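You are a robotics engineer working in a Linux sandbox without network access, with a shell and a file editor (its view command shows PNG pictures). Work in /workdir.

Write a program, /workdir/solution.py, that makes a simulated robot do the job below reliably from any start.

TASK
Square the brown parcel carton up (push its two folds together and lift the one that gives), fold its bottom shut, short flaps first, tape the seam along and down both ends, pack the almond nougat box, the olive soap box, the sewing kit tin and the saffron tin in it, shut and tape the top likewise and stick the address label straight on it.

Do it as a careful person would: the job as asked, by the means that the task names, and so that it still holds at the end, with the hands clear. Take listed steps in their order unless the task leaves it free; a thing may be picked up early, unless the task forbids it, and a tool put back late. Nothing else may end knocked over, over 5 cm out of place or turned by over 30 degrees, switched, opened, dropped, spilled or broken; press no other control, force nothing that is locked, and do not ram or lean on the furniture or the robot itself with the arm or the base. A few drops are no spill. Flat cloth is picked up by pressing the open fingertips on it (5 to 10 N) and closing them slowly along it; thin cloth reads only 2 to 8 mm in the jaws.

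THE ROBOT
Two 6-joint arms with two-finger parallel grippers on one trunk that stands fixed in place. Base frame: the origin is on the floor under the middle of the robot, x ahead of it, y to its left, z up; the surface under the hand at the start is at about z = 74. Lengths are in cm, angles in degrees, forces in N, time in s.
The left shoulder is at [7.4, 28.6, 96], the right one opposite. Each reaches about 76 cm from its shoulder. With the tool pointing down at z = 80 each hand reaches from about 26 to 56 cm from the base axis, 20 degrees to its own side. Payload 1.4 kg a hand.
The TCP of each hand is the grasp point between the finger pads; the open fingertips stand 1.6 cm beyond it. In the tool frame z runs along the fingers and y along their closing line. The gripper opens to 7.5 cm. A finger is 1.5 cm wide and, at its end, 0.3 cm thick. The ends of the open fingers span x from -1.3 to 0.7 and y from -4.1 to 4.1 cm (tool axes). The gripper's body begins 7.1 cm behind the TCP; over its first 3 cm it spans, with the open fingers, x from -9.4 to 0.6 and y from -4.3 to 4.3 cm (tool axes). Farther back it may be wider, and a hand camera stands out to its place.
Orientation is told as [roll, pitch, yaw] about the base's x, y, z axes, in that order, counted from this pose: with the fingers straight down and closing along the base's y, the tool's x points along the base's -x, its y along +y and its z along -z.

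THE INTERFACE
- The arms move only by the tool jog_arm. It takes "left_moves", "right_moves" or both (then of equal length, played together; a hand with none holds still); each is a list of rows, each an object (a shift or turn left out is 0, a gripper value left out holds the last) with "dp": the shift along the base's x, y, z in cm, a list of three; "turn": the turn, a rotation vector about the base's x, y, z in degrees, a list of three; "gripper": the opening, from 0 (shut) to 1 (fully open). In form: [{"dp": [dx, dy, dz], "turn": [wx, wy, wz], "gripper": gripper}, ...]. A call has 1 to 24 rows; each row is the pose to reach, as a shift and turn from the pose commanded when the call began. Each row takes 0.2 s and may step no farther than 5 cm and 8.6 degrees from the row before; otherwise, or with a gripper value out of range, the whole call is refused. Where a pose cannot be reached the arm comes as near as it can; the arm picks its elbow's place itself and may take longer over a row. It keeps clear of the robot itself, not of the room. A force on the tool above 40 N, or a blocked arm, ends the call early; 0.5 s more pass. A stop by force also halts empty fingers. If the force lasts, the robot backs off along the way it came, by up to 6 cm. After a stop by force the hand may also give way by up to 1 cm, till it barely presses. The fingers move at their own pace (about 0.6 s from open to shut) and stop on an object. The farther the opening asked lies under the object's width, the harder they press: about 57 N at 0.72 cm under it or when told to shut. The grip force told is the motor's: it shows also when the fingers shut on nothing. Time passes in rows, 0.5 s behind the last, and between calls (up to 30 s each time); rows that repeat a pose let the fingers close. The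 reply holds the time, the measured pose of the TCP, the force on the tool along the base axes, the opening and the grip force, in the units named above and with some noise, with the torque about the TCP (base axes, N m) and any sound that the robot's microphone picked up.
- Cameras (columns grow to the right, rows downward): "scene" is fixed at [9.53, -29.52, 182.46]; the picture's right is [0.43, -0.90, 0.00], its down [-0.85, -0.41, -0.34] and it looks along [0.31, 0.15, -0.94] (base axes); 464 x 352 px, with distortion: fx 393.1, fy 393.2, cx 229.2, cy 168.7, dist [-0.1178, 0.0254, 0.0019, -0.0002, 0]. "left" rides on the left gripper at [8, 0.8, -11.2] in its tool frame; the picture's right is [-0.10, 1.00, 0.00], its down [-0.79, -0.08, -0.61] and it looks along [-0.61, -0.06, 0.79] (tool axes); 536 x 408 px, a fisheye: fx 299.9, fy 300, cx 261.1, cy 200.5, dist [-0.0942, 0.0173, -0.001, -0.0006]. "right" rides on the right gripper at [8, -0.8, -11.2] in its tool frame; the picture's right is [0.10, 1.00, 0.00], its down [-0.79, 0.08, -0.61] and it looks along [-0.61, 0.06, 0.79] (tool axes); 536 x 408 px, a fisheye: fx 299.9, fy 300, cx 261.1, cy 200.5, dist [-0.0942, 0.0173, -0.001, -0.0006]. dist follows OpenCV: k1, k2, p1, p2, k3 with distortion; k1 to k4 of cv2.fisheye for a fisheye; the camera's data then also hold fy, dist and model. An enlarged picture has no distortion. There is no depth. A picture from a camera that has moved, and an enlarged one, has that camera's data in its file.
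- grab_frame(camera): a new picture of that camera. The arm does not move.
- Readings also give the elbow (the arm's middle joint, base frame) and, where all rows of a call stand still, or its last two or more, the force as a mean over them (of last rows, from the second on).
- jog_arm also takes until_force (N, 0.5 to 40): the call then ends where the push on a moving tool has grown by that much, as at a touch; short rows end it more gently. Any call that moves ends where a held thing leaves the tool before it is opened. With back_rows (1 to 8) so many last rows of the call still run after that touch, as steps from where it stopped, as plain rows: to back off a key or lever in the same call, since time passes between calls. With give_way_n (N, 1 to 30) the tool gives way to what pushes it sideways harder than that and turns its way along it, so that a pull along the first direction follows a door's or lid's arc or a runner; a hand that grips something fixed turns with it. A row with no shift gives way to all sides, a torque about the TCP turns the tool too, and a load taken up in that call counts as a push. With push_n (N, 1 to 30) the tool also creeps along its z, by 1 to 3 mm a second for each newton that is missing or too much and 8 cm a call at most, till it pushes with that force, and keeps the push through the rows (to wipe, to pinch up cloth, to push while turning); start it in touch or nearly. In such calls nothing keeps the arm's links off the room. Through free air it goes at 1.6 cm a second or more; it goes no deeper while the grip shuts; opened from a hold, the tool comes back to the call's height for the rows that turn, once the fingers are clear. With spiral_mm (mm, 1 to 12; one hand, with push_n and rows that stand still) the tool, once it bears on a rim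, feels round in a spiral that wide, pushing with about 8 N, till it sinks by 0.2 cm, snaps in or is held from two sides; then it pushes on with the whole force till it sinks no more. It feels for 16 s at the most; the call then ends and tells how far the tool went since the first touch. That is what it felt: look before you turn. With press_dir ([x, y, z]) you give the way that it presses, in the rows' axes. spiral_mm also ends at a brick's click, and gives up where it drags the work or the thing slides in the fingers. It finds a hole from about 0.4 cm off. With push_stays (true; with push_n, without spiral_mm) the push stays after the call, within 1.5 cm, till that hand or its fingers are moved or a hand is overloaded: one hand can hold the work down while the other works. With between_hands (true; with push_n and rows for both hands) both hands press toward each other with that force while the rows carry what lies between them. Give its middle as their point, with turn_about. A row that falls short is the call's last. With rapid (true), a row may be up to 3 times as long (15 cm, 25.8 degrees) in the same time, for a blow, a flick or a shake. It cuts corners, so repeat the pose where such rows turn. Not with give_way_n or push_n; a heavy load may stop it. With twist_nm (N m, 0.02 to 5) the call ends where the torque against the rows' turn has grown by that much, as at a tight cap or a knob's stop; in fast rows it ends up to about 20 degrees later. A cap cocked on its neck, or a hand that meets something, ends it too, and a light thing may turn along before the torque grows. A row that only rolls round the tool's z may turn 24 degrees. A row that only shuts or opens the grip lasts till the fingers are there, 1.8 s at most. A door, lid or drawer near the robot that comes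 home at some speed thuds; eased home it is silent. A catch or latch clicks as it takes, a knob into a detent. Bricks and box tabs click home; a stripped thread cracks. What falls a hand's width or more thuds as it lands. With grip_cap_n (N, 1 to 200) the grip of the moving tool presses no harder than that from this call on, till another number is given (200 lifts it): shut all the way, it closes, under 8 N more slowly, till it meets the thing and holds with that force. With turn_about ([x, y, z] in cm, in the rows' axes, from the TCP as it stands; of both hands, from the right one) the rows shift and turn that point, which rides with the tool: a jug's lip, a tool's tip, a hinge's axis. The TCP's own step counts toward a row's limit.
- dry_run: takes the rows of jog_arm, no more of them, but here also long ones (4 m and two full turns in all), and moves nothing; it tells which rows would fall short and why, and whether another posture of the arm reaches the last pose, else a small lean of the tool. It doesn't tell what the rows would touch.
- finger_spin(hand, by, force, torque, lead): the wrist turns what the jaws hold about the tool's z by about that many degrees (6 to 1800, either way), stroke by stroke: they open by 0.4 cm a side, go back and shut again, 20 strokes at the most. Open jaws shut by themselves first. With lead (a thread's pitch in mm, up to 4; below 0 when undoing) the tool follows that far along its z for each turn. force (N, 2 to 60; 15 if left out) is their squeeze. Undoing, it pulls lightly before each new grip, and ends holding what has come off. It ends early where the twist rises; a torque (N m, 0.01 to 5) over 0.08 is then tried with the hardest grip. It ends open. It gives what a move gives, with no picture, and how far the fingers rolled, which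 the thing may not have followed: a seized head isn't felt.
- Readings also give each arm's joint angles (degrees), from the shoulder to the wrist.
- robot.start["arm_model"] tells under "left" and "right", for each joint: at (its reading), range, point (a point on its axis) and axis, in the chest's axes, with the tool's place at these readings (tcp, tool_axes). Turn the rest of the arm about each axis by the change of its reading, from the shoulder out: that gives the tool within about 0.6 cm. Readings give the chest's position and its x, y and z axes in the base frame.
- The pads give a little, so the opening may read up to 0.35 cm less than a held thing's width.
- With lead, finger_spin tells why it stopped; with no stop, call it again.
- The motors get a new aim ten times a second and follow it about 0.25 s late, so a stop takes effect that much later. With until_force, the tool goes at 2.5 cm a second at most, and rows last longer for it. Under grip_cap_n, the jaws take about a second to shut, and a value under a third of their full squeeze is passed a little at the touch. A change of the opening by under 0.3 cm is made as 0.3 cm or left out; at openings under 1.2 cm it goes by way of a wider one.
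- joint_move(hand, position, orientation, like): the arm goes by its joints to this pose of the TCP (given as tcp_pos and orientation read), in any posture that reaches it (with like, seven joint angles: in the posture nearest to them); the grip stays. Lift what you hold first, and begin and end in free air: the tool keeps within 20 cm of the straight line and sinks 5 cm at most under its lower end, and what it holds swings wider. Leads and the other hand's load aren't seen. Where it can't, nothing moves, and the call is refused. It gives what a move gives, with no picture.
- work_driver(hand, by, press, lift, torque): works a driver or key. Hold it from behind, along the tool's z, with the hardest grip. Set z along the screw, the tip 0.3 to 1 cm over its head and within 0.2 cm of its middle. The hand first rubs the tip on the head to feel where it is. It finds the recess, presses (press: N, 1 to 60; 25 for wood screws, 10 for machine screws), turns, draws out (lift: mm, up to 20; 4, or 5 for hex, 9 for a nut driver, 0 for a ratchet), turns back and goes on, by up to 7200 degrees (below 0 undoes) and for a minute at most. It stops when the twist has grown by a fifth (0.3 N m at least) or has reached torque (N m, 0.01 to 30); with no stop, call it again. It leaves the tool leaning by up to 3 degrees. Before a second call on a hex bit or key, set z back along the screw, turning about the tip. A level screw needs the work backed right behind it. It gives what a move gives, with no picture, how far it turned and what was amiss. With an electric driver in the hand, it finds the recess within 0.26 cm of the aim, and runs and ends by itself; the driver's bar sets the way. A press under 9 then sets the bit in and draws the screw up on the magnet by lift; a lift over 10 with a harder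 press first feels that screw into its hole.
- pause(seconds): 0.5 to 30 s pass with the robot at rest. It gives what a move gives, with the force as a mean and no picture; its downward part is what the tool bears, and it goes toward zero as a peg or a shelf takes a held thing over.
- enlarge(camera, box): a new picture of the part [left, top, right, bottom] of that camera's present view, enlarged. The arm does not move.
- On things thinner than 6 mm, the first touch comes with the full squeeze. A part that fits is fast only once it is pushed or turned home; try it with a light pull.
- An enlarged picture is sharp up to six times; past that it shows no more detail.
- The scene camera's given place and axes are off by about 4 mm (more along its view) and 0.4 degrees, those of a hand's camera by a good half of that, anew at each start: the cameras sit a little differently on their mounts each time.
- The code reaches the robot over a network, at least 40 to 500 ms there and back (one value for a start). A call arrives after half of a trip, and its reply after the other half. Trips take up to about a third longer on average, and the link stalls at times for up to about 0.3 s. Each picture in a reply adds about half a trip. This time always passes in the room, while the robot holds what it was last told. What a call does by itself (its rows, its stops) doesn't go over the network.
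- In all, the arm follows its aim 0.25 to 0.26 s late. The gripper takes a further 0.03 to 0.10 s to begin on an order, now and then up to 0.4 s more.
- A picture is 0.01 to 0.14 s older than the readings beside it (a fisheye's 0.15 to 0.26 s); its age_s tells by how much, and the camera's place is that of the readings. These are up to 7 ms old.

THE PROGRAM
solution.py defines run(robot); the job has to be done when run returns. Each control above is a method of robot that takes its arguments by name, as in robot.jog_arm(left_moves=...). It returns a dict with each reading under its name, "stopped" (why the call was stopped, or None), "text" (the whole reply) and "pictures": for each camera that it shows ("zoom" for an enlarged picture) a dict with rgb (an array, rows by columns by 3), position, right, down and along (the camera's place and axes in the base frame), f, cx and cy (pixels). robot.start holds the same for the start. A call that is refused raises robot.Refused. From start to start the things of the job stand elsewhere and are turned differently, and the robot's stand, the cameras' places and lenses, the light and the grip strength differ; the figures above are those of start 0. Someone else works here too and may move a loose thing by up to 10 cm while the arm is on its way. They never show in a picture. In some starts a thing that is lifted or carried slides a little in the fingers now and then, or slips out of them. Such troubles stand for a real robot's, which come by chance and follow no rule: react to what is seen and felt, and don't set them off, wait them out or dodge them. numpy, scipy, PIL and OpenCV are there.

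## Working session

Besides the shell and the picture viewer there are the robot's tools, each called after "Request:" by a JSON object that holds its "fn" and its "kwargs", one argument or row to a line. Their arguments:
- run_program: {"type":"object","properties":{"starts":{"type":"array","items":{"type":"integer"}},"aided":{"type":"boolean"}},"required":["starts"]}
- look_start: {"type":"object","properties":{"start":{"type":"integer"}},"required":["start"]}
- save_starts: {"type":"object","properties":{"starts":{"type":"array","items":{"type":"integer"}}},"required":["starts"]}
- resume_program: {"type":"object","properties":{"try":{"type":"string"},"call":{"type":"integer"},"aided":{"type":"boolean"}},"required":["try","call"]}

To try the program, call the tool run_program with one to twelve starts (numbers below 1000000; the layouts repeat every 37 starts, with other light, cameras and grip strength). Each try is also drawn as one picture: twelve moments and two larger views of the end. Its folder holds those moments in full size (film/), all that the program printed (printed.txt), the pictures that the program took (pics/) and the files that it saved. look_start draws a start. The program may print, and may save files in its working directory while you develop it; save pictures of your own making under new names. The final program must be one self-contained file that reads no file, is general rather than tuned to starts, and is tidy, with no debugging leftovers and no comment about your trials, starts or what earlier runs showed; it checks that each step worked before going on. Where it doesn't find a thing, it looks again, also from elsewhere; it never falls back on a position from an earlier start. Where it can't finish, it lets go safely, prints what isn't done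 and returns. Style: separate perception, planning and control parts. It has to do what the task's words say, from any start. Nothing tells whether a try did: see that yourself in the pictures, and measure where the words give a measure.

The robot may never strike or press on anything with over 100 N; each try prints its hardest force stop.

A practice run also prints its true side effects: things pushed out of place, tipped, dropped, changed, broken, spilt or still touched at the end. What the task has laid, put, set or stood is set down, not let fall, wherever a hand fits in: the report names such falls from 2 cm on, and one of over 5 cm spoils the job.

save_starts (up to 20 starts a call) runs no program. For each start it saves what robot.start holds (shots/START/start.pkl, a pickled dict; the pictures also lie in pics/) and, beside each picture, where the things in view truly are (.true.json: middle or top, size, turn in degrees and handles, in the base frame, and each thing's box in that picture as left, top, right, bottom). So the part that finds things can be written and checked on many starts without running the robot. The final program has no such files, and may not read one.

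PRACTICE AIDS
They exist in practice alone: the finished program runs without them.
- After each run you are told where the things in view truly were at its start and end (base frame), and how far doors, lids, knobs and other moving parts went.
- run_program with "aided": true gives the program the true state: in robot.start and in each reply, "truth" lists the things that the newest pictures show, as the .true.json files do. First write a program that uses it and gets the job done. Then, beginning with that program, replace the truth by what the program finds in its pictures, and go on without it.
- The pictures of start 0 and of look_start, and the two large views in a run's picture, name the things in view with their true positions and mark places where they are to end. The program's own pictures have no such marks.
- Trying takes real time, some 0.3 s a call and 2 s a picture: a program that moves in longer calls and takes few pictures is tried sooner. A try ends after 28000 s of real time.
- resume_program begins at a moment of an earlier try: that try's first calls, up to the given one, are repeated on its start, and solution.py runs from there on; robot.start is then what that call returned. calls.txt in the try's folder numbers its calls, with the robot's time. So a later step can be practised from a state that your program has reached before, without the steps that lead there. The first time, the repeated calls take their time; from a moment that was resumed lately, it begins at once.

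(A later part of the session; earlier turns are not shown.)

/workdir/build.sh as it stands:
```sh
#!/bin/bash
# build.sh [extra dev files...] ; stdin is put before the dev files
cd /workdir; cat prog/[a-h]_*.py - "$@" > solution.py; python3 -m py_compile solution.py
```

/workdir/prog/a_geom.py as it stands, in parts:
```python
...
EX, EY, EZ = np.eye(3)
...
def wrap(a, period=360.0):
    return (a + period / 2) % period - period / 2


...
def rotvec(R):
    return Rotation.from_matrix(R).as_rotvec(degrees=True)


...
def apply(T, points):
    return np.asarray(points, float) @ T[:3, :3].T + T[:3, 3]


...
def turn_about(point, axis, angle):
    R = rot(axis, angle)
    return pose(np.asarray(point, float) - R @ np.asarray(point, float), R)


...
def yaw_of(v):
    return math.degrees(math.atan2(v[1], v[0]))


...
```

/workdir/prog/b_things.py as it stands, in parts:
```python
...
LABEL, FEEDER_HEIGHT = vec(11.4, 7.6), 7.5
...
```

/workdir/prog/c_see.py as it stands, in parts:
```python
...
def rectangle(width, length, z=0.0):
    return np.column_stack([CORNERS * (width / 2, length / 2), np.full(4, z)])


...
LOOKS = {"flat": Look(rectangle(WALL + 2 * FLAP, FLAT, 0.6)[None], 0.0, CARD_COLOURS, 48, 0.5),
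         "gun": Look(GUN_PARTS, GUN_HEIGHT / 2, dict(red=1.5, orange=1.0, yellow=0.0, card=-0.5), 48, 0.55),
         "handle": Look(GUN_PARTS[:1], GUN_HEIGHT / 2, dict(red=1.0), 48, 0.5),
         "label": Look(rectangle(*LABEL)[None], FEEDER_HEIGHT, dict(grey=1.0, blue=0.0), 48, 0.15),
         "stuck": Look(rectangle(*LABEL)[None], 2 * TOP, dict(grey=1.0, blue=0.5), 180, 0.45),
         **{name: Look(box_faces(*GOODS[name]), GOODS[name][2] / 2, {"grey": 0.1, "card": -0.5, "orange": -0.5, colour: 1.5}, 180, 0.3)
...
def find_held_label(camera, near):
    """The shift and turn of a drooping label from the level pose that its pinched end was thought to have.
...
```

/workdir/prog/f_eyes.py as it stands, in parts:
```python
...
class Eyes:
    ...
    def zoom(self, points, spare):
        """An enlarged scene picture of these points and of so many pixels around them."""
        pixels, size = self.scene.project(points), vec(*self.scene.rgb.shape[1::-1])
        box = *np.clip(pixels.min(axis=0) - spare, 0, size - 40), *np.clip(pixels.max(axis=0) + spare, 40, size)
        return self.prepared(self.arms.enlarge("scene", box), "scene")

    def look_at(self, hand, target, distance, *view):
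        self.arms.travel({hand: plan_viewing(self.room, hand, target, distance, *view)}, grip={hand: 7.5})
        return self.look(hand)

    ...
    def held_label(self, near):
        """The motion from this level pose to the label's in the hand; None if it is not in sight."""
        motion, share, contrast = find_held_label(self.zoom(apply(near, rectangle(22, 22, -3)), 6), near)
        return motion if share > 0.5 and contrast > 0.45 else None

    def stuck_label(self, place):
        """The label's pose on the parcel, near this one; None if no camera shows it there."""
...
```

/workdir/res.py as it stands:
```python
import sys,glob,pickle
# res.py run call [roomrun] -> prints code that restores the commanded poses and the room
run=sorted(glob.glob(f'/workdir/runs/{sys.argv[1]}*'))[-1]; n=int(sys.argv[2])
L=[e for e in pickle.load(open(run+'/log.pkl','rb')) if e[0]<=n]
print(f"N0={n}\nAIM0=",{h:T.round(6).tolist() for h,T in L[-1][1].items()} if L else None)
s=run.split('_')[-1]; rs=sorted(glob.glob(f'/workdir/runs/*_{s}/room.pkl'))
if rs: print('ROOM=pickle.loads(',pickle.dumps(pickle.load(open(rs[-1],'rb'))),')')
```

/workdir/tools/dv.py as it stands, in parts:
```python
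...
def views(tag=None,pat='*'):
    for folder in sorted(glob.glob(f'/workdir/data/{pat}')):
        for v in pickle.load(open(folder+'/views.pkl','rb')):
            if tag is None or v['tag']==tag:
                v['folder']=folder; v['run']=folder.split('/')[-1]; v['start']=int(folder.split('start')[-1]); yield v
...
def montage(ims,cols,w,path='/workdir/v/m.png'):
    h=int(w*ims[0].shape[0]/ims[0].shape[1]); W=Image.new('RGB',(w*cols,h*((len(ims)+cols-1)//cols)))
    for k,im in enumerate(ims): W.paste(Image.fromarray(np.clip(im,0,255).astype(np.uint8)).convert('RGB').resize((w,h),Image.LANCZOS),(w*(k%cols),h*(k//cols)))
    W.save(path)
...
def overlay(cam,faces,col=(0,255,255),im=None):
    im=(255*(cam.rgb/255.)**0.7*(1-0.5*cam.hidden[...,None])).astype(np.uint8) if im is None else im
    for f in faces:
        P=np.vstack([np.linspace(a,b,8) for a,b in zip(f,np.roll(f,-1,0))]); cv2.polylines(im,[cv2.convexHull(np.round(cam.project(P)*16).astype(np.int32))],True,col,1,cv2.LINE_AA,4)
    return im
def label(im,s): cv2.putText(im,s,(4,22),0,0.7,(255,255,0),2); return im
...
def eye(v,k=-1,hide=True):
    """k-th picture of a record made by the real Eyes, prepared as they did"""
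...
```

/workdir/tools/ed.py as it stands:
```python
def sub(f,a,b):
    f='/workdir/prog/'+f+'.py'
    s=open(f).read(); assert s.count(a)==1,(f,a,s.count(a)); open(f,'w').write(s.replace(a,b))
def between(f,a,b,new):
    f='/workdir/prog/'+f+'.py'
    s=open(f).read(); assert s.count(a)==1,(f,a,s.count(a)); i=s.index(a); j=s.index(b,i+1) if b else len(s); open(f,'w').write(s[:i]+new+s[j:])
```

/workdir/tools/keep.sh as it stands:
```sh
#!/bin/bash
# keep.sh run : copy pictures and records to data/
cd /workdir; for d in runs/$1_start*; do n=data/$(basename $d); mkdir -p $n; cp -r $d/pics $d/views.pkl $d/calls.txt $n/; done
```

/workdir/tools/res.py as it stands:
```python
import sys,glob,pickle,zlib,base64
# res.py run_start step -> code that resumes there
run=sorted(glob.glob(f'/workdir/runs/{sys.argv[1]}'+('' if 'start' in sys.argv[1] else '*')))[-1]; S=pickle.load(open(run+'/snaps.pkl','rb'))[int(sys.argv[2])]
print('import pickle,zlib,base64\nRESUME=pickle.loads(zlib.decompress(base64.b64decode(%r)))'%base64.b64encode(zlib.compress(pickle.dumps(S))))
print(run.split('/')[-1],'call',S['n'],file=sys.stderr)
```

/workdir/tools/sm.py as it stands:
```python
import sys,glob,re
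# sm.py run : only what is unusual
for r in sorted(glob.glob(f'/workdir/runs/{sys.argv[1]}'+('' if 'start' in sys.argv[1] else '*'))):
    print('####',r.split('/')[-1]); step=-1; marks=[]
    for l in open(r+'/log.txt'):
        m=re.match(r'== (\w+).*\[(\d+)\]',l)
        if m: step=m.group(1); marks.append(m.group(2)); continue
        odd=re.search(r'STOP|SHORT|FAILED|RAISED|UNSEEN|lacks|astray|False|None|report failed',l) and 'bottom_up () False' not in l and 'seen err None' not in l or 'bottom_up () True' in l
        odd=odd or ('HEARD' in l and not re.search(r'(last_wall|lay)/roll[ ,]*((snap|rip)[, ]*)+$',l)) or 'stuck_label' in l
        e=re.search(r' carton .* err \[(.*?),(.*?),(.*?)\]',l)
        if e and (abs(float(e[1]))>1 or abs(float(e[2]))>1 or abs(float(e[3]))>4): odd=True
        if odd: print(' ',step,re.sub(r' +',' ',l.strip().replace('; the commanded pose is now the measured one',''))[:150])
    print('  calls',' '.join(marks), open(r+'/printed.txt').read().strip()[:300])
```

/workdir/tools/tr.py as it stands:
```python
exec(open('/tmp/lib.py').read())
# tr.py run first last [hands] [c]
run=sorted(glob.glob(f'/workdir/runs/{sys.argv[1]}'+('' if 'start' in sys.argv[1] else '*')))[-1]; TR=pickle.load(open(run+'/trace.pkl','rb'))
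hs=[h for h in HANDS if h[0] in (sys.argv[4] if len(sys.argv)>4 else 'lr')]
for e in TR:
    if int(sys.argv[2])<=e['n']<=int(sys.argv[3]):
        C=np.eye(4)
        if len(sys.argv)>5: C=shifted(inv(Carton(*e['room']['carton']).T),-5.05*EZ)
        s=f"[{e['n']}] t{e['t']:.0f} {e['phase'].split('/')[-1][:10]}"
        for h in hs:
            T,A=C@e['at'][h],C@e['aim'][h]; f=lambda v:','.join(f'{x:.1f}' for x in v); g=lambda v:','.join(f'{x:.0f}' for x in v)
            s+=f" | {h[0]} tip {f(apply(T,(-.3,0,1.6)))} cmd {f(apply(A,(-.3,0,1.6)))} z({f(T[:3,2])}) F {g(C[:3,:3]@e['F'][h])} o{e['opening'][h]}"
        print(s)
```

```bash
cd /workdir && grep -H "stuck_label" runs/1[3-4]*/log.txt | sed 's/runs\///; s/\/log.txt//' | cut -c1-110; sed -n '/== 11/,$p' runs/145_start59/log.txt | cut -c1-170; sed -n '/^def label_grip/,$p' prog/d_strokes.py; sed -n '/^def find_held_label/,$p' prog/c_see.py; sed -n '/^def free_place/,/^# ---/p' prog/d_strokes.py
```

```text
134_start44:  [448] stuck_label [-4.8, 0.3, 5.8] -1 true [-4.6, -0.1, 5.1] -1 tilt 0
138_start35:  [456] stuck_label [-4.7, -0.3, 5.8] -0 true [-4.4, -0.2, 5.1] -0 tilt 0
138_start54:  [450] stuck_label [-5.3, -0.2, 5.8] -1 true [-5.2, -0.1, 5.1] -0 tilt 0
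142_start1:  [437] stuck_label [-4.5, 0.0, 5.8] -1 true [-4.2, 0.1, 5.1] -1 tilt 0
142_start52:  [457] stuck_label [-4.7, 0.4, 5.8] 2 true [-4.1, 0.4, 5.1] 2 tilt 0
142_start8:  [501] stuck_label [-5.0, -0.0, 5.8] 0 true [-4.9, 0.1, 5.1] 0 tilt 0
143_start11:  [521] stuck_label [-5.0, 0.2, 5.8] -2 true [-4.8, 0.3, 5.1] -1 tilt 0
143_start29:  [556] stuck_label [-4.1, -0.0, 5.8] 0 true [-14.3, 35.9, 23.1] 1 tilt 90
143_start36:  [449] stuck_label [-5.3, 0.1, 5.8] -0 true [-5.2, 0.4, 5.1] 0 tilt 0
144_start47:  [465] stuck_label [-5.3, 0.4, 5.8] -2 true [-5.1, 0.7, 5.1] -2 tilt 0
144_start66:  [466] stuck_label [-4.7, -0.1, 5.8] 0 true [-4.6, 0.2, 5.1] 0 tilt 0
145_start49:  [481] stuck_label [-5.1, -0.3, 5.8] -1 true [-4.9, -0.2, 5.1] -0 tilt 0
145_start59:  [542] stuck_label [-4.6, 0.6, 5.8] 7 true [-4.4, 0.8, 5.1] 7 tilt 0
== 11 stick the label on [505] t1591
  [512] carton turn_parcel [37.1, -1.8, -4.2, 90.0] moved [0.2, 0.0, -9.2] err [-0.3, -0.4, -2.5] corner 90/87.8 tilt 90 dz -0.3 {'left': 90, 'near': 90, 'far': 89} {'lef
  [514] close_look label [32.8, 36.2] 1 err [-0.0, 0.2, 0.0] 0
  SHORT 515 take_label/travel left  row 14 (row 14: the arm would meet the robot's body; short by 0.9 cm and 8.0 degrees)
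  SHORT 516 travel/true_up left  row 1 (row 1: the arm would meet the robot's body; short by 0.6 cm and 4.0 degrees)
  [521] held_label [0.2, -0.4, 0.0] [0.0, 0.0, -4.8]
  [538] carton stick_label [37.0, -1.7, -3.8, 90.0] moved [-0.1, 0.0, 0.5] err [-0.4, -0.3, -2.1] corner 90/87.8 tilt 90 dz -0.3 {'left': 90, 'near': 90, 'far': 89} {'lef
  [542] stuck_label [-4.6, 0.6, 5.8] 7 true [-4.4, 0.8, 5.1] 7 tilt 0
== done [544] t1728
def label_grip(label, turn, flip, pitch, twist=0.0):
    """TCP pose with the jaws above and below the label's free end, from its right side by turn."""
    R = rot(EY, pitch) @ rot(EX, -twist) @ tool_axes(heading(turn), flip * EZ)
    return label @ tip_at((1.5 - LABEL[0] / 2, -1.5 * sind(turn), 0), R)


def label_place(carton, side):
    """Where the label is to lie: on a long flap, along the seam."""
    return carton.T @ pose((side * (SHORT - LABEL[1] - 1.6) / 2, 0, TOP + CARD), rot(EZ, -90))


def laying(place, turn, flip, pitch, twist, height):
    """TCP pose with the label's far end at its place and the pinched end this high."""
    length = LABEL[0] - 1.5
    ahead = length - math.sqrt(length ** 2 - min(height, 7) ** 2)
    return label_grip(place @ pose((ahead, 0, height)), turn, flip, pitch, twist)


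def plan_labelling(room):
    """A grip (turn, flip) on the label, the hand's tilt at the feeder, and the flap and the tilt for laying it."""
    label, body, obstacles, plans = room.poses["label"], Body("left", 4.5), Obstacles(room.blocks()), []
    for grip in itertools.product((0, 20, 35, 50, 65), (1, -1)):
        options = [(pitch / 45 + abs(twist) / 30, (pitch, twist)) for pitch in (0, 10, 20, 30, 40) for twist in (0, 10, 20)]
        tilt, first = best_of(body, options, lambda tilt: [
            (shifted(label_grip(label, *grip, *tilt), up * EZ - back * label[:3, 0]), obstacles) for up, back in ((0.5, 2), (0.5, 4), (11, 0))], 1.0)
        options = [(abs(pitch - 30) / 60 + abs(twist) / 20 + side / 10, (side, pitch, twist))
                   for side in (-1, 1) for pitch in (20, 30, 40, 50) for twist in (0, 10)]
        lay, last = best_of(Body("left", 1.0, tips=False), options, lambda lay: [
            (laying(label_place(room.carton, lay[0]), *grip, *lay[1:], height), obstacles) for height in (9, 1.2)], 0.8)
        plans.append((min(first, 1.0) + 3 * min(last, 0.2) - tilt[0] / 45 - tilt[1] / 30 - grip[0] / 200, grip, tilt, lay))
    return max(plans)[1:]


def smoothing(place, R, x, y, force=0.0, off=0.0):
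    """Command for the shut right hand to press on the label at this point of it. The flap gives under the push."""
    return pushing("right", apply(place, (x, y, off - force / 11)), R, -EZ, force)


def plan_smoothing(room, place, balls):
    """The right hand's orientation for pressing the label on while the left hand still holds its end."""
    beside, alone = Obstacles(room.blocks(), balls), Obstacles(room.blocks())
    return best_of(Body("right", tips=False), tool_options(20, 15, 25), lambda R: [
        (smoothing(place, R, 9, 0, 0, 6), beside), (smoothing(place, R, 3.5, 0), beside),
        (smoothing(place, R, -4.5, 3), alone), (smoothing(place, R, -4.5, -3), alone)], 1.0)[0]
def find_held_label(camera, near):
    """The shift and turn of a drooping label from the level pose that its pinched end was thought to have.

    Also the share of it in sight, and how well that stands out."""
    plan = Plan(camera, pose(near[:3, 3] - 2 * EZ), 14, 0.12)
    evidence, pinch = plan.evidence(grey=1.0, blue=0.5), apply(near, (1.5 - LABEL[0] / 2, 0, 0))

    def shape(values):
        droop = turn_about(pinch, near[:3, 1], 32 + values[3])
        return apply(shifted(turn_about(pinch, EZ, values[2]), (*values[:2], 0)) @ droop @ near, LOOKS["label"].parts)

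    spreads = vec(1.5, 1.5, 6, 12)
    values = home_in(lambda values: plan.score(shape(values), [evidence], 0.3) - 0.5 * np.sum((values / spreads) ** 2), spreads, 12)
    return shifted(turn_about(pinch, EZ, values[2]), (*values[:2], 0)), *plan.match(shape(values), evidence)
def free_place(room, carton, room_wanted):
    """The place near this carton's that leaves it this much room on the table."""
    obstacles, balls = Obstacles(room.blocks(("table", "carton"))), outline(carton)

    def rating(shift):
        overhang = max(room.near_edge + 9 - carton.place[0] - shift[0], 0)
        return min(obstacles.gap(balls + vec(*shift, 0, 0)), room_wanted) - overhang - np.hypot(*shift) / 5

    return carton.place + vec(*max(itertools.product(range(-6, 7), repeat=2), key=rating), 0, 0)


# --------------------------------------------------------------------------------------
```

```bash
cd /workdir && export OMP_NUM_THREADS=1 OPENBLAS_NUM_THREADS=1 && cat > /tmp/t8.py <<'EOF'
exec(open('/workdir/tools/dv.py').read())
ims=[]
for v in views('held_label','1[3-4]*'):
    if v['run']<'134': continue
    near=v['args'][0]; M=v['result']; t=v['truth'].get('address label')
    S=[w for w in views('stuck_label',v['run'])]
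    s=''
    if S and 'address label' in S[-1]['truth']:
        tt=S[-1]['truth']['address label']; s='final-aim %.1f'%wrap(tt['yaw']-(yaw_of(near[:3,0])-(0 if M is None else rotvec(M[:3,:3])[2])),90)
    print(v['run'],None if M is None else round(rotvec(M[:3,:3])[2],1),'truth in hand',None if t is None else (round(wrap(t['yaw']-yaw_of(near[:3,0]),90),1),t['tilt']),s)
    if v['run'] in ('145_start59','145_start49','144_start47'):
        cam=eye(v); pinch=apply(near,(1.5-LABEL[0]/2,0,0))
        im=overlay(cam,apply(M@turn_about(pinch,near[:3,1],32)@near,LOOKS['label'].parts)); ims.append(label(im,v['run']))
montage(ims,3,420)
EOF
python3 /tmp/t8.py
```

```text
134_start44 9.7 truth in hand (9.2, 48) final-aim 8.9
138_start35 1.3 truth in hand (1.4, 44) final-aim 0.7
138_start54 2.6 truth in hand (2.5, 51) final-aim 2.1
142_start1 1.9 truth in hand (1.6, 43) final-aim 1.5
142_start52 5.4 truth in hand (7.2, 44) final-aim 7.6
142_start8 1.6 truth in hand (5.5, 43) final-aim 2.1
143_start11 3.9 truth in hand (6.6, 44) final-aim 2.5
143_start29 1.3 truth in hand (4.5, 44) final-aim 2.8
143_start36 1.3 truth in hand (5.8, 44) final-aim 2.1
144_start47 5.0 truth in hand (5.2, 44) final-aim 3.2
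144_start66 9.4 truth in hand (12.2, 46) final-aim 9.6
145_start49 -0.6 truth in hand (-0.5, 43) final-aim -1.1
145_start59 -4.8 truth in hand (6.2, 45) final-aim 2.5
```

View /workdir/v/m.png

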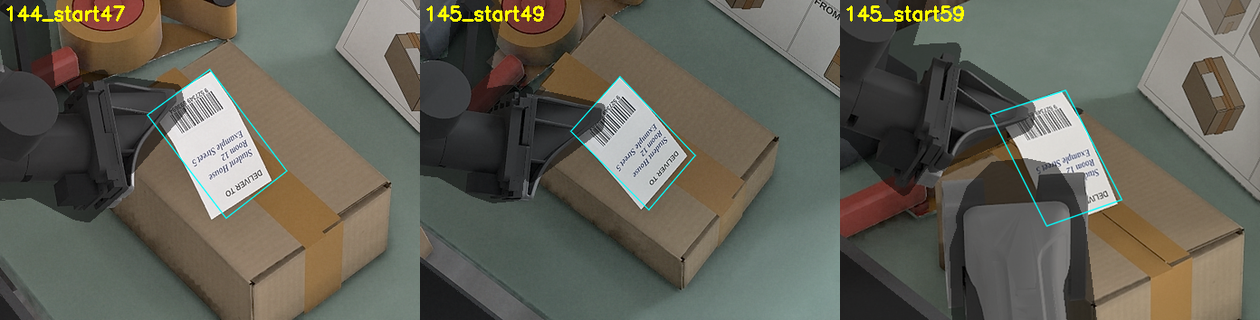

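```bash
cd /workdir && export OMP_NUM_THREADS=1 OPENBLAS_NUM_THREADS=1 && cat > /tmp/t8.py <<'EOF'
exec(open('/workdir/tools/dv.py').read())
print([(v['run'][4:],np.round(find_held_label(eye(v),v['args'][0])[1:],2).tolist()) for v in views('held_label','1[3-4]*') if v['run']>'134'])
EOF
python3 /tmp/t8.py
```

```text
[('start44', [0.84, 0.74]), ('start35', [0.89, 0.79]), ('start54', [0.85, 0.76]), ('start1', [0.95, 0.76]), ('start52', [0.82, 0.67]), ('start8', [0.85, 0.76]), ('start11', [0.84, 0.74]), ('start29', [0.85, 0.71]), ('start36', [0.89, 0.76]), ('start47', [0.9, 0.74]), ('start66', [0.83, 0.76]), ('start49', [0.89, 0.76]), ('start59', [0.61, 0.69])]
```

```bash
cd /workdir && cat > /tmp/p4.py <<'EOF'
exec(open('/workdir/tools/ed.py').read())
sub('f_eyes', '''        motion, share, contrast = find_held_label(self.zoom(apply(near, rectangle(22, 22, -3)), 6), near)
''', '''        motion, share, contrast = find_held_label(self.zoom(apply(near, rectangle(22, 22, -3)), 6), near)
        if share < 0.75:
            motion, share, contrast = find_held_label(self.look_at("right", near[:3, 3] - 3 * EZ, 30), near)
''')
EOF
python3 /tmp/p4.py; python3 tools/res.py 145_start59 11 | ./build.sh dev/log.py
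```

```text
145_start59 call 505
```

Request:
{"fn": "resume_program", "kwargs": {
  "try": "145_start59",
  "call": 505,
  "aided": true
}}

```text
start 59: the program ran to its end; ended at 1733 s after 43 calls; force stops 0; side effects: none; picture: runs/146_start59/film.png
truly, at the start (base frame, cm): almond nougat box middle [21.7, -51.0, 75.3], turned -176.0 degrees; brown parcel carton inside top [33.4, -0.5, 82.8], turned -82.0 degrees; olive soap box middle [34.6, -35.3, 75.7], turned 50.0 degrees; sewing kit tin middle [55.5, -34.3, 75.2], turned -117.0 degrees; saffron tin middle [41.5, -45.6, 75.2], turned -112.0 degrees; address label middle [32.8, 36.0, 81.5], turned -89.0 degrees; brown parcel carton left bottom flap middle [28.4, 2.3, 74.9], turned to 0.0 degrees (shut 90.0, open 0.0); brown parcel carton front bottom flap middle [28.5, -1.2, 74.2], turned to 0.0 degrees (shut 90.0, open 0.0); brown parcel carton back bottom flap middle [30.7, -18.0, 75.2], turned to 0.0 degrees (shut 90.0, open 0.0); brown parcel carton left wall middle [37.3, 3.5, 74.9], turned to 2.0 degrees (shut 90.0, open 0.0); brown parcel carton back wall middle [40.0, -16.8, 75.2], turned to 178.0 degrees (shut 90.0, open 0.0); brown parcel carton left top flap middle [46.2, 4.7, 74.9], turned to 0.0 degrees (shut 90.0, open 0.0); brown parcel carton front top flap middle [47.1, 1.3, 74.2], turned to 0.0 degrees (shut 90.0, open 0.0); red tape gun middle [36.3, 21.6, 76.9], turned 1.0 degrees; brown parcel carton back top flap middle [49.3, -15.6, 75.2], turned to 0.0 degrees (shut 90.0, open 0.0); softener insert middle [32.5, -58.6, 75.9], turned -87.0 degrees
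truly, at the end (base frame, cm): brown parcel carton middle [46.0, -1.5, 79.2], turned -93.0 degrees; sewing kit tin middle [33.9, 2.3, 78.5], turned -4.0 degrees; address label middle [31.7, -1.0, 84.5], turned 177.0 degrees; label feeder middle [35.4, 36.1, 77.7], turned -89.0 degrees; red tape gun middle [36.0, 21.5, 76.9], turned 0.0 degrees; brown parcel carton left top flap middle [37.9, 6.5, 83.9], turned to 89.9 degrees (shut 90.0, open 0.0); brown parcel carton left wall middle [37.9, 10.8, 79.2], turned to 87.8 degrees (shut 90.0, open 0.0); brown parcel carton back top flap middle [32.9, -1.5, 84.3], turned to 90.1 degrees (shut 90.0, open 0.0); brown parcel carton back wall middle [28.6, -1.2, 79.2], turned to 92.2 degrees (shut 90.0, open 0.0); brown parcel carton front top flap middle [41.7, -1.3, 84.4], turned to 89.0 degrees (shut 90.0, open 0.0)
truly, parts that move: brown parcel carton left bottom flap turns from 90 (shut) to 0 (open) degrees: 0 at the start, 0 to 152.8 on the way, 89.7 at the end; brown parcel carton front bottom flap turns from 90 (shut) to 0 (open) degrees: 0 at the start, -0.6 to 90.3 on the way, 90 at the end; brown parcel carton back bottom flap turns from 90 (shut) to 0 (open) degrees: 0 at the start, -3.1 to 90.5 on the way, 90 at the end; brown parcel carton left wall turns from 90 (shut) to 0 (open) degrees: 2 at the start, 2 to 135 on the way, 87.8 at the end; brown parcel carton back wall turns from 90 (shut) to 0 (open) degrees: 178 at the start, 45 to 178 on the way, 92.2 at the end; brown parcel carton left top flap turns from 90 (shut) to 0 (open) degrees: 0 at the start, 0 to 116.7 on the way, 89.9 at the end; brown parcel carton front top flap turns from 90 (shut) to 0 (open) degrees: 0 at the start, -2.4 to 89 on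 the way, 89 at the end; brown parcel carton back top flap turns from 90 (shut) to 0 (open) degrees: 0 at the start, -0.2 to 90.3 on the way, 90.1 at the end
```

```bash
cd /workdir && cat runs/146_start59/log.txt | cut -c1-120; echo "" | ./build.sh dev/log.py
```

```text
== 11 stick the label on [505] t1591
  [512] carton turn_parcel [37.1, -1.7, -3.4, 90.0] moved [0.2, 0.1, -8.4] err [-0.4, -0.3, -1.6] corner 90/87.8 tilt 90
  [514] close_look label [32.8, 36.2] 1 err [-0.0, 0.2, 0.0] 0
  SHORT 515 take_label/travel left  row 14 (row 14: the arm would meet the robot's body; short by 0.9 cm and 8.0 degrees
  SHORT 516 travel/true_up left  row 1 (row 1: the arm would meet the robot's body; short by 0.5 cm and 4.0 degrees)
  [525] held_label [1.2, -0.0, 0.0] [0.0, 0.0, -1.2]
  [541] carton stick_label [37.1, -1.4, -2.6, 90.0] moved [0.0, 0.2, 0.8] err [-0.3, -0.1, -0.3] corner 90/87.8 tilt 90 
  [545] stuck_label [-5.5, 0.2, 5.8] -0 true [-5.4, 0.2, 5.1] -0 tilt 0
== done [547] t1733
```

Request:
{"fn": "run_program", "kwargs": {
  "starts": [31,4,9],
  "aided": true
}}

```text
start 31: the program ran to its end; ended at 1136 s after 370 calls; force stops 0; side effects: parcel left top is still touched; picture: runs/147_start31/film.png
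truly, at the start (base frame, cm): almond nougat box middle [37.5, -51.5, 75.3], turned 94.0 degrees; brown parcel carton inside top [49.9, -6.8, 82.8], turned -104.0 degrees; olive soap box middle [42.0, -40.9, 75.7], turned -154.0 degrees; sewing kit tin middle [53.0, -41.0, 75.2], turned -92.0 degrees; saffron tin middle [63.6, -48.2, 75.2], turned -65.0 degrees; address label middle [41.2, 34.2, 81.5], turned -112.0 degrees; brown parcel carton left bottom flap middle [46.3, -2.3, 74.9], turned to 0.0 degrees (shut 90.0, open 0.0); brown parcel carton front bottom flap middle [45.1, -5.6, 74.2], turned to 0.0 degrees (shut 90.0, open 0.0); brown parcel carton back bottom flap middle [41.0, -22.1, 75.2], turned to 0.0 degrees (shut 90.0, open 0.0); brown parcel carton left wall middle [55.0, -4.4, 74.9], turned to 2.0 degrees (shut 90.0, open 0.0); red tape gun middle [52.3, 16.0, 76.9], turned 6.0 degrees; brown parcel carton right bottom flap middle [40.5, -25.6, 74.5], turned to -0.0 degrees (shut 90.0, open 0.0); softener insert middle [42.5, -63.6, 75.9], turned -87.0 degrees; label feeder middle [43.6, 33.2, 77.7], turned -112.0 degrees; brown parcel carton back wall middle [50.1, -24.3, 75.2], turned to 178.0 degrees (shut 90.0, open 0.0); drawer front panel middle [38.3, -80.0, 77.6], turned -90.0 degrees
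truly, at the end (base frame, cm): brown parcel carton middle [49.2, -11.6, 79.2], turned -140.0 degrees; brown parcel carton inside top [43.7, -4.9, 74.8], turned -140.0 degrees; olive soap box middle [46.6, -7.4, 76.3], turned -50.0 degrees; sewing kit tin middle [42.1, -0.7, 78.5], turned -52.0 degrees; saffron tin middle [47.7, -6.4, 79.2], turned -63.0 degrees; address label middle [41.2, 34.2, 81.5], turned -112.0 degrees; brown parcel carton left top flap middle [49.8, 0.1, 82.4], turned to 110.9 degrees (shut 90.0, open 0.0); brown parcel carton left wall middle [52.8, 2.7, 79.2], turned to 88.3 degrees (shut 90.0, open 0.0); brown parcel carton left bottom flap middle [49.6, -0.1, 74.5], turned to 89.7 degrees (shut 90.0, open 0.0); brown parcel carton back top flap middle [38.5, 0.6, 88.5], turned to 15.6 degrees (shut 90.0, open 0.0); brown parcel carton back wall middle [37.7, 1.5, 79.2], turned to 91.7 degrees (shut 90.0, open 0.0); brown parcel carton front top flap middle [48.4, -10.5, 88.4], turned to 17.9 degrees (shut 90.0, open 0.0); brown parcel carton back bottom flap middle [40.5, -1.9, 74.2], turned to 90.0 degrees (shut 90.0, open 0.0); brown parcel carton front bottom flap middle [46.5, -8.3, 74.2], turned to 90.0 degrees (shut 90.0, open 0.0); brown parcel carton right top flap middle [37.3, -10.1, 83.0], turned to 102.6 degrees (shut 90.0, open 0.0); brown parcel carton right wall middle [34.1, -12.9, 79.2], turned to 88.3 degrees (shut 90.0, open 0.0)
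truly, parts that move: brown parcel carton left bottom flap turns from 90 (shut) to 0 (open) degrees: 0 at the start, 0 to 157.7 on the way, 89.7 at the end; brown parcel carton front bottom flap turns from 90 (shut) to 0 (open) degrees: 0 at the start, -0.3 to 90.4 on the way, 90 at the end; brown parcel carton back bottom flap turns from 90 (shut) to 0 (open) degrees: 0 at the start, -5.7 to 90.5 on the way, 90 at the end; brown parcel carton left wall turns from 90 (shut) to 0 (open) degrees: 2 at the start, 2 to 135 on the way, 88.3 at the end; brown parcel carton right bottom flap turns from 90 (shut) to 0 (open) degrees: -0 at the start, -0.6 to 159.4 on the way, 89.8 at the end; brown parcel carton back wall turns from 90 (shut) to 0 (open) degrees: 178 at the start, 45 to 178 on the way, 91.7 at the end; brown parcel carton front top flap turns from 90 (shut) to 0 (open) degrees: 0 at the start, -2.5 to 48.6 on the way, 17.9 at the end; brown parcel carton left top flap turns from 90 (shut) to 0 (open) degrees: 0 at the start, 0 to 112.7 on the way, 110.9 at the end
FAILED fold the top shut Failure('the near flap slips from the fingers')

start 4: the program ran to its end; ended at 1717 s after 615 calls; force stops 0; side effects: none; picture: runs/147_start4/film.png
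truly, at the start (base frame, cm): almond nougat box middle [46.7, -52.8, 75.3], turned 112.0 degrees; brown parcel carton inside top [30.1, -5.7, 82.8], turned -106.0 degrees; olive soap box middle [35.0, -48.8, 75.7], turned 1.0 degrees; sewing kit tin middle [24.9, -42.7, 75.2], turned 164.0 degrees; saffron tin middle [53.7, -35.8, 75.2], turned -25.0 degrees; address label middle [50.4, 31.7, 81.5], turned -70.0 degrees; brown parcel carton left bottom flap middle [26.7, -1.1, 74.9], turned to 0.0 degrees (shut 90.0, open 0.0); brown parcel carton back top flap middle [38.8, -25.8, 75.2], turned to 0.0 degrees (shut 90.0, open 0.0); brown parcel carton front bottom flap middle [25.4, -4.3, 74.2], turned to 0.0 degrees (shut 90.0, open 0.0); brown parcel carton left wall middle [35.4, -3.5, 74.9], turned to 2.0 degrees (shut 90.0, open 0.0); brown parcel carton back wall middle [29.8, -23.2, 75.2], turned to 178.0 degrees (shut 90.0, open 0.0); brown parcel carton left top flap middle [44.0, -6.0, 74.9], turned to 0.0 degrees (shut 90.0, open 0.0); red tape gun middle [40.0, 14.9, 76.9], turned -2.0 degrees; brown parcel carton back bottom flap middle [20.7, -20.7, 75.2], turned to 0.0 degrees (shut 90.0, open 0.0); brown parcel carton front top flap middle [43.4, -9.5, 74.2], turned to 0.0 degrees (shut 90.0, open 0.0); softener insert middle [32.5, -63.6, 75.9], turned -87.0 degrees
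truly, at the end (base frame, cm): brown parcel carton middle [42.9, -9.0, 79.2], turned -142.0 degrees; address label middle [50.4, 31.7, 81.5], turned -70.0 degrees; softener insert middle [32.5, -63.6, 75.9], turned -87.0 degrees; brown parcel carton back top flap middle [34.3, 0.8, 84.3], turned to 90.2 degrees (shut 90.0, open 0.0); red tape gun middle [39.7, 16.8, 76.9], turned -4.0 degrees; brown parcel carton back wall middle [31.6, 4.1, 79.2], turned to 92.2 degrees (shut 90.0, open 0.0); brown parcel carton left top flap middle [43.5, 2.3, 83.9], turned to 90.0 degrees (shut 90.0, open 0.0); liquid detergent gate middle [45.0, -64.0, 76.8], turned -85.0 degrees; label feeder middle [52.8, 32.6, 77.7], turned -70.0 degrees; drawer front panel middle [28.3, -80.0, 77.6], turned -90.0 degrees; brown parcel carton left wall middle [46.8, 5.1, 79.2], turned to 87.8 degrees (shut 90.0, open 0.0); brown parcel carton right top flap middle [31.0, -7.3, 83.2], turned to 100.1 degrees (shut 90.0, open 0.0)
truly, parts that move: brown parcel carton left bottom flap turns from 90 (shut) to 0 (open) degrees: 0 at the start, 0 to 152.6 on the way, 89.7 at the end; brown parcel carton back top flap turns from 90 (shut) to 0 (open) degrees: 0 at the start, -1 to 90.3 on the way, 90.2 at the end; brown parcel carton front bottom flap turns from 90 (shut) to 0 (open) degrees: 0 at the start, -0.8 to 90.3 on the way, 90 at the end; brown parcel carton left wall turns from 90 (shut) to 0 (open) degrees: 2 at the start, 2 to 135 on the way, 87.8 at the end; brown parcel carton back wall turns from 90 (shut) to 0 (open) degrees: 178 at the start, 45 to 178 on the way, 92.2 at the end; brown parcel carton left top flap turns from 90 (shut) to 0 (open) degrees: 0 at the start, -0.1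 to 111.9 on the way, 90 at the end; brown parcel carton back bottom flap turns from 90 (shut) to 0 (open) degrees: 0 at the start, -5.9 to 90.5 on the way, 90 at the end; brown parcel carton front top flap turns from 90 (shut) to 0 (open) degrees: 0 at the start, -6.4 to 90.3 on the way, 90.3 at the end
Taping broke off: the tape gun has left the seam
Taping broke off: the tape gun has left the seam
FAILED tape the top Failure('the tape does not cover the seam')

start 9: the program ran to its end; ended at 1456 s after 486 calls; force stops 0; side effects: none; picture: runs/147_start9/film.png
truly, at the start (base frame, cm): brown parcel carton middle [43.9, -1.9, 74.2], turned -86.0 degrees; almond nougat box middle [34.4, -49.7, 75.3], turned 109.0 degrees; brown parcel carton inside top [39.4, -2.2, 82.8], turned -86.0 degrees; olive soap box middle [52.8, -48.6, 75.7], turned -166.0 degrees; sewing kit tin middle [40.9, -35.6, 75.2], turned -76.0 degrees; saffron tin middle [62.1, -41.5, 75.2], turned -94.0 degrees; address label middle [46.7, 39.0, 81.5], turned -98.0 degrees; brown parcel carton back bottom flap middle [35.7, -19.5, 75.2], turned to 0.0 degrees (shut 90.0, open 0.0); brown parcel carton back wall middle [45.1, -18.8, 75.2], turned to 178.0 degrees (shut 90.0, open 0.0); label feeder middle [49.3, 38.6, 77.7], turned -98.0 degrees; brown parcel carton front bottom flap middle [34.5, -2.5, 74.2], turned to 0.0 degrees (shut 90.0, open 0.0); brown parcel carton back top flap middle [54.5, -18.1, 75.2], turned to 0.0 degrees (shut 90.0, open 0.0); red tape gun middle [47.7, 20.4, 76.9], turned -2.0 degrees; brown parcel carton left bottom flap middle [34.7, 1.0, 74.9], turned to 0.0 degrees (shut 90.0, open 0.0); brown parcel carton left wall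 middle [43.6, 1.6, 74.9], turned to 2.0 degrees (shut 90.0, open 0.0); brown parcel carton front top flap middle [53.3, -1.2, 74.2], turned to 0.0 degrees (shut 90.0, open 0.0)
truly, at the end (base frame, cm): brown parcel carton middle [50.9, -0.4, 79.2], turned -91.0 degrees; address label middle [38.3, -0.4, 84.5], turned -180.0 degrees; label feeder middle [42.0, 34.9, 77.7], turned -107.0 degrees; brown parcel carton left top flap middle [42.5, 7.3, 83.9], turned to 89.8 degrees (shut 90.0, open 0.0); brown parcel carton left wall middle [42.4, 11.6, 79.2], turned to 87.8 degrees (shut 90.0, open 0.0); brown parcel carton back top flap middle [37.9, -0.9, 84.3], turned to 90.1 degrees (shut 90.0, open 0.0); red tape gun middle [47.7, 20.1, 76.9], turned -3.0 degrees; brown parcel carton back wall middle [33.5, -0.8, 79.2], turned to 92.2 degrees (shut 90.0, open 0.0); brown parcel carton front top flap middle [46.6, -0.3, 84.3], turned to 90.1 degrees (shut 90.0, open 0.0)
truly, parts that move: brown parcel carton back bottom flap turns from 90 (shut) to 0 (open) degrees: 0 at the start, -3.1 to 90.5 on the way, 90 at the end; brown parcel carton back wall turns from 90 (shut) to 0 (open) degrees: 178 at the start, 45 to 178 on the way, 92.2 at the end; brown parcel carton front bottom flap turns from 90 (shut) to 0 (open) degrees: 0 at the start, -2.7 to 90.3 on the way, 90 at the end; brown parcel carton back top flap turns from 90 (shut) to 0 (open) degrees: 0 at the start, -1.3 to 90.2 on the way, 90.1 at the end; brown parcel carton left bottom flap turns from 90 (shut) to 0 (open) degrees: 0 at the start, 0 to 147.9 on the way, 89.7 at the end; brown parcel carton left wall turns from 90 (shut) to 0 (open) degrees: 2 at the start, 2 to 135 on the way, 87.8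 at the end; brown parcel carton front top flap turns from 90 (shut) to 0 (open) degrees: 0 at the start, -2.1 to 90.3 on the way, 90.1 at the end; brown parcel carton right bottom flap turns from 90 (shut) to 0 (open) degrees: -0 at the start, -0.5 to 162.6 on the way, 89.7 at the end
```

```bash
cd /workdir; tools/keep.sh 147; python3 tools/sm.py 147
```

```text
#### 147_start31
  3 [217] seam_covered close=False True
  6 [266] packed False [('nougat', [-4.3, 1.3, -3.4], 0), ('soap', [3.8, 1.5, -3.1], 3)]
  6 [268] astray ('olive soap box',) False
  8 [284] close_look tin UNSEEN
  9 FAILED 370 Failure('the near flap slips from the fingers') twist_in:2340 < fold_top:2385 < run:2956
  calls 1 59 84 157 222 242 253 268 280 292 FAILED fold the top shut Failure('the near flap slips from the fingers')
#### 147_start4
  3 [217] seam_covered close=False True
  7 [274] close_look kit UNSEEN
  9 SHORT 346 fold_top/twist_in right row 15 (row 15: the arm would meet the robot's body; short by 0.3 cm and 3.0 degrees)
  10 SHORT 400 line_up/roll left row 1 (row 1: the arm would meet the robot's body; short by 0.8 cm and 0.0 degrees)
  10 SHORT 401 line_up/roll left row 1 (row 1: the arm would meet the robot's body; short by 0.8 cm and 1.0 degrees)
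  10 SHORT 402 lay/roll left row 1 (row 1: the arm would meet the robot's body; short by 0.9 cm and 1.0 degrees)
  10 HEARD 403 withdraw/roll snap
  10 [419] seam_covered close=False False
  10 [424] seam_covered close=True False
  10 [424] taped () False
  10 STOP 432 tape_seam/take_gun stopped in row 24 (left hand): the arm was blocked
  10 SHORT 463 line_up/roll left row 1 (row 1: the arm would meet the robot's body; short by 0.5 cm and 0.0 degrees)
  10 SHORT 464 line_up/roll left row 1 (row 1: the arm would meet the robot's body; short by 1.1 cm and 2.0 degrees)
  10 SHORT 465 lay/roll left row 1 (row 1: the arm would meet the robot's body; short by 0.9 cm and 2.0 degrees)
  10 [482] seam_covered close=False False
  10 [487] seam_covered close=True False
  10 [487] taped () False
  10 SHORT 527 line_up/roll left row 1 (row 1: the arm would meet the robot's body; short by 0.5 cm and 0.0 degrees)
  10 SHORT 528 line_up/roll left row 1 (row 1: the arm would meet the robot's body; short by 1.0 cm and 1.0 degrees)
  10 SHORT 529 lay/roll left row 1 (row 1: the arm would meet the robot's body; short by 0.7 cm and 2.0 degrees)
  10 [546] seam_covered close=False False
  10 [551] seam_covered close=True False
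  10 [551] taped () False
  10 SHORT 590 line_up/roll left row 1 (row 1: the arm would meet the robot's body; short by 0.4 cm and 0.0 degrees)
  10 SHORT 591 line_up/roll left row 1 (row 1: the arm would meet the robot's body; short by 1.0 cm and 2.0 degrees)
  10 SHORT 592 lay/roll left row 1 (row 1: the arm would meet the robot's body; short by 0.8 cm and 2.0 degrees)
  10 HEARD 593 withdraw/roll snap
  10 [609] seam_covered close=False False
  10 [614] seam_covered close=True False
  10 [614] taped () False
  10 FAILED 615 Failure('the tape does not cover the seam') tape_seam:2638 < run:2956
  calls 1 58 84 163 224 244 256 269 281 294 362 Taping broke off: the tape gun has left the seam
Taping broke off: the tape gun has left the seam
FAILED tape the top Failure('the tape does not cover the seam')
#### 147_start9
  2 STOP 158 settle/slide stopped in row 14 (right hand): the arm was blocked
  3 [224] seam_covered close=False True
  4 STOP 237 lay_down/swing_over stopped in row 17 (right hand): the arm was blocked (hand on something outside); the commanded pose is now the
  8 [298] close_look tin UNSEEN
  9 SHORT 364 fold_top/twist_in right row 17 (row 17: the arm would meet the robot's body; short by 0.3 cm and 2.0 degrees)
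  10 [445] seam_covered close=False True
  11 [486] stuck_label [-4.2, -0.3, 5.8] 1 true [-3.8, 0.6, 5.1] 1 tilt 0
  calls 1 58 77 164 233 259 271 283 294 305 389 452 486 
```

```bash
cd /workdir && for r in runs/145* runs/146* runs/147*; do echo $r $(stat -c %y $r/pics/000_scene.png | cut -c12-19) $(stat -c %y $r/log.txt | cut -c12-19) $(stat -c %y $r/film.png | cut -c12-19); done; sed -n '/== 9/,$p' runs/147_start31/log.txt | cut -c1-200; export OMP_NUM_THREADS=1 OPENBLAS_NUM_THREADS=1; python3 tools/tr.py 147_start31 326 370 r c | cut -c1-150
```

```text
runs/145_start31 00:00:00 11:54:48 00:00:00
runs/145_start49 00:00:00 12:05:36 00:00:00
runs/145_start59 00:00:00 12:13:10 00:00:00
runs/146_start59 13:13:32 00:00:00
runs/147_start31 00:00:00 13:55:55 00:00:00
runs/147_start4 00:00:00 14:25:56 00:00:00
runs/147_start9 00:00:00 14:08:34 00:00:00
== 9 fold the top shut [292] t885
  [295] carton fold_top [42.0, -5.1, -57.6, 90.0] moved [0.0, 0.0, 0.0] err [0.0, -0.1, -0.2] corner 90/90 tilt 90 dz -0.5 {'near': 1, 'left': 0, 'right': 0} {}
  [304] carton fold_top [42.0, -5.1, -57.6, 90.0] moved [0.0, 0.0, 0.0] err [0.0, -0.1, -0.4] corner 90/90 tilt 90 dz -0.5 {'near': 1, 'left': 0, 'right': 21} {}
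  [313] carton fold_top [41.9, -5.0, -59.0, 90.0] moved [-0.1, 0.1, -1.5] err [0.1, -0.1, -0.6] corner 90/90 tilt 90 dz -0.5 {'near': 1, 'left': 21, 'right': 21} {}
  [328] carton fold_top [41.8, -5.1, -59.2, 90.0] moved [-0.0, -0.0, -0.1] err [0.0, -0.1, -0.4] corner 90/88.3 tilt 90 dz -0.2 {'left': 111, 'near': 1, 'far': 0, 'right': 103} {'left': 90, 'near': 90
  [339] carton fold_top [42.7, -6.5, -63.6, 90.0] moved [0.8, -1.4, -4.4] err [0.0, -0.2, -0.6] corner 90/88.3 tilt 90 dz -0.2 {'left': 111, 'near': 1, 'far': 24, 'right': 103} {'left': 90, 'near': 90
  [350] carton fold_top [42.8, -5.6, -56.0, 90.0] moved [0.2, 0.9, 7.6] err [-0.0, -0.3, -0.3] corner 90/88.3 tilt 90 dz -0.2 {'left': 112, 'near': 13, 'far': 19, 'right': 103} {'left': 90, 'near': 90
  [361] carton fold_top [43.1, -4.8, -53.0, 90.0] moved [0.2, 0.8, 3.0] err [0.1, -0.0, -1.3] corner 90/88.3 tilt 90 dz -0.2 {'left': 112, 'near': 16, 'far': 18, 'right': 103} {'left': 90, 'near': 90,
  [370] carton fold_top [43.4, -5.2, -49.4, 90.0] moved [0.3, -0.4, 3.6] err [-0.1, -0.2, 0.1] corner 90/88.3 tilt 90 dz -0.2 {'left': 111, 'near': 16, 'far': 18, 'right': 103} {'left': 90, 'near': 90
FAILED 370 Failure('the near flap slips from the fingers') twist_in:2340 < fold_top:2385 < run:2956
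[327] t1008 travel | r tip 27.1,-43.7,20.2 cmd 27.3,-43.5,20.3 z(0.5,0.0,-0.9) F -0,-0,-1 o0.0
[329] t1018 travel | r tip 8.4,-12.4,7.9 cmd 8.7,-12.2,7.8 z(-0.0,0.9,-0.5) F -0,-1,1 o4.52
[330] t1019 twist_in | r tip 8.4,-7.4,4.3 cmd 8.7,-7.0,4.8 z(-0.0,0.9,-0.5) F -1,-4,0 o4.52
[331] t1022 twist_in | r tip 8.6,-7.4,4.3 cmd 8.7,-7.0,4.8 z(-0.0,0.9,-0.5) F 1,-2,-1 o0.26
[332] t1027 twist_in | r tip 6.2,-7.7,2.7 cmd 5.8,-8.5,1.1 z(0.4,0.8,-0.3) F 2,2,2 o0.28
[333] t1029 twist_in | r tip 7.2,-7.7,3.6 cmd 6.4,-7.0,4.2 z(0.3,0.8,-0.4) F 2,0,-0 o0.28
[334] t1031 twist_in | r tip 6.9,-7.5,3.7 cmd 6.4,-7.0,4.2 z(0.3,0.9,-0.4) F 1,-1,-2 o2.48
[335] t1032 twist_in | r tip 4.8,-11.8,7.0 cmd 4.9,-12.2,6.8 z(0.2,0.9,-0.4) F 1,3,-1 o2.46
[336] t1033 fold_top | r tip 4.8,-11.8,7.0 cmd 4.9,-12.2,6.8 z(0.2,0.9,-0.4) F 0,2,-1 o2.46
[338] t1042 travel | r tip 27.1,-43.5,20.1 cmd 27.4,-43.4,20.3 z(0.5,0.0,-0.9) F 1,0,2 o2.46
[341] t1054 travel | r tip -8.9,-12.4,8.8 cmd -8.7,-12.2,8.8 z(-0.0,0.9,-0.5) F -0,0,1 o4.48
[342] t1056 twist_in | r tip -8.8,-7.4,5.4 cmd -8.7,-7.0,5.8 z(-0.0,0.9,-0.5) F 1,-1,2 o4.48
[343] t1058 twist_in | r tip -8.8,-7.4,5.4 cmd -8.7,-7.0,5.8 z(-0.0,0.9,-0.5) F -0,-3,0 o0.28
[344] t1063 twist_in | r tip -6.4,-7.3,4.9 cmd -4.7,-8.5,1.6 z(-0.5,0.8,-0.3) F -7,-4,14 o1.62
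[345] t1065 twist_in | r tip -6.4,-7.1,5.1 cmd -5.9,-7.0,5.1 z(-0.3,0.9,-0.4) F -2,0,-1 o0.28
[346] t1067 twist_in | r tip -6.6,-7.2,5.1 cmd -5.9,-7.0,5.1 z(-0.3,0.9,-0.4) F -1,-0,-0 o2.48
[347] t1068 twist_in | r tip -4.9,-12.1,7.7 cmd -4.4,-12.2,7.7 z(-0.3,0.9,-0.4) F -1,4,-1 o2.48
[349] t1075 travel | r tip 28.8,-41.2,20.0 cmd 29.1,-41.2,20.3 z(0.5,0.1,-0.9) F -0,1,-1 o2.48
[352] t1088 travel | r tip -9.0,-12.3,7.8 cmd -8.7,-12.2,7.8 z(-0.0,0.9,-0.5) F 0,-0,2 o4.48
[353] t1090 twist_in | r tip -8.9,-7.4,4.4 cmd -8.7,-7.0,4.8 z(-0.0,0.9,-0.5) F 1,-0,1 o4.48
[354] t1092 twist_in | r tip -8.9,-7.2,4.5 cmd -8.7,-7.0,4.8 z(-0.0,0.9,-0.5) F 0,-2,-0 o0.28
[355] t1097 twist_in | r tip -6.7,-7.2,3.8 cmd -5.7,-8.5,1.1 z(-0.4,0.9,-0.3) F -8,-6,18 o1.36
[356] t1100 twist_in | r tip -6.8,-7.1,4.1 cmd -6.4,-7.0,4.2 z(-0.3,0.9,-0.4) F -0,-2,-1 o0.28
[357] t1101 twist_in | r tip -6.9,-7.1,4.1 cmd -6.4,-7.0,4.2 z(-0.3,0.9,-0.4) F -0,-0,-2 o2.46
[358] t1102 twist_in | r tip -5.3,-11.8,7.1 cmd -4.9,-12.2,6.8 z(-0.3,0.9,-0.4) F 0,3,-1 o2.46
[360] t1109 travel | r tip 23.8,-45.4,20.1 cmd 24.0,-45.4,20.3 z(0.5,0.0,-0.9) F 1,-1,-0 o2.46
[363] t1121 travel | r tip -9.1,-12.1,7.5 cmd -8.7,-12.2,7.3 z(-0.0,0.9,-0.5) F -1,-0,0 o4.46
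[364] t1123 twist_in | r tip -9.6,-7.3,4.2 cmd -8.7,-7.0,4.3 z(-0.0,0.9,-0.5) F -1,-5,0 o4.44
[365] t1125 twist_in | r tip -9.2,-7.2,4.1 cmd -8.7,-7.0,4.3 z(-0.0,0.9,-0.5) F -1,-1,-0 o0.0
[366] t1126 twist_in | r tip -9.1,-7.2,4.1 cmd -8.7,-7.0,4.3 z(-0.0,0.9,-0.5) F -0,-1,0 o2.5
[367] t1128 twist_in | r tip -9.1,-11.9,7.3 cmd -8.7,-12.2,7.3 z(-0.0,0.9,-0.5) F 0,4,0 o2.5
[369] t1135 travel | r tip 21.9,-47.3,20.1 cmd 22.1,-47.2,20.3 z(0.5,-0.0,-0.9) F -1,0,-1 o2.5stat: cannot statx 'runs/146_start59/pics/000_scene.png': No such file or directory
```

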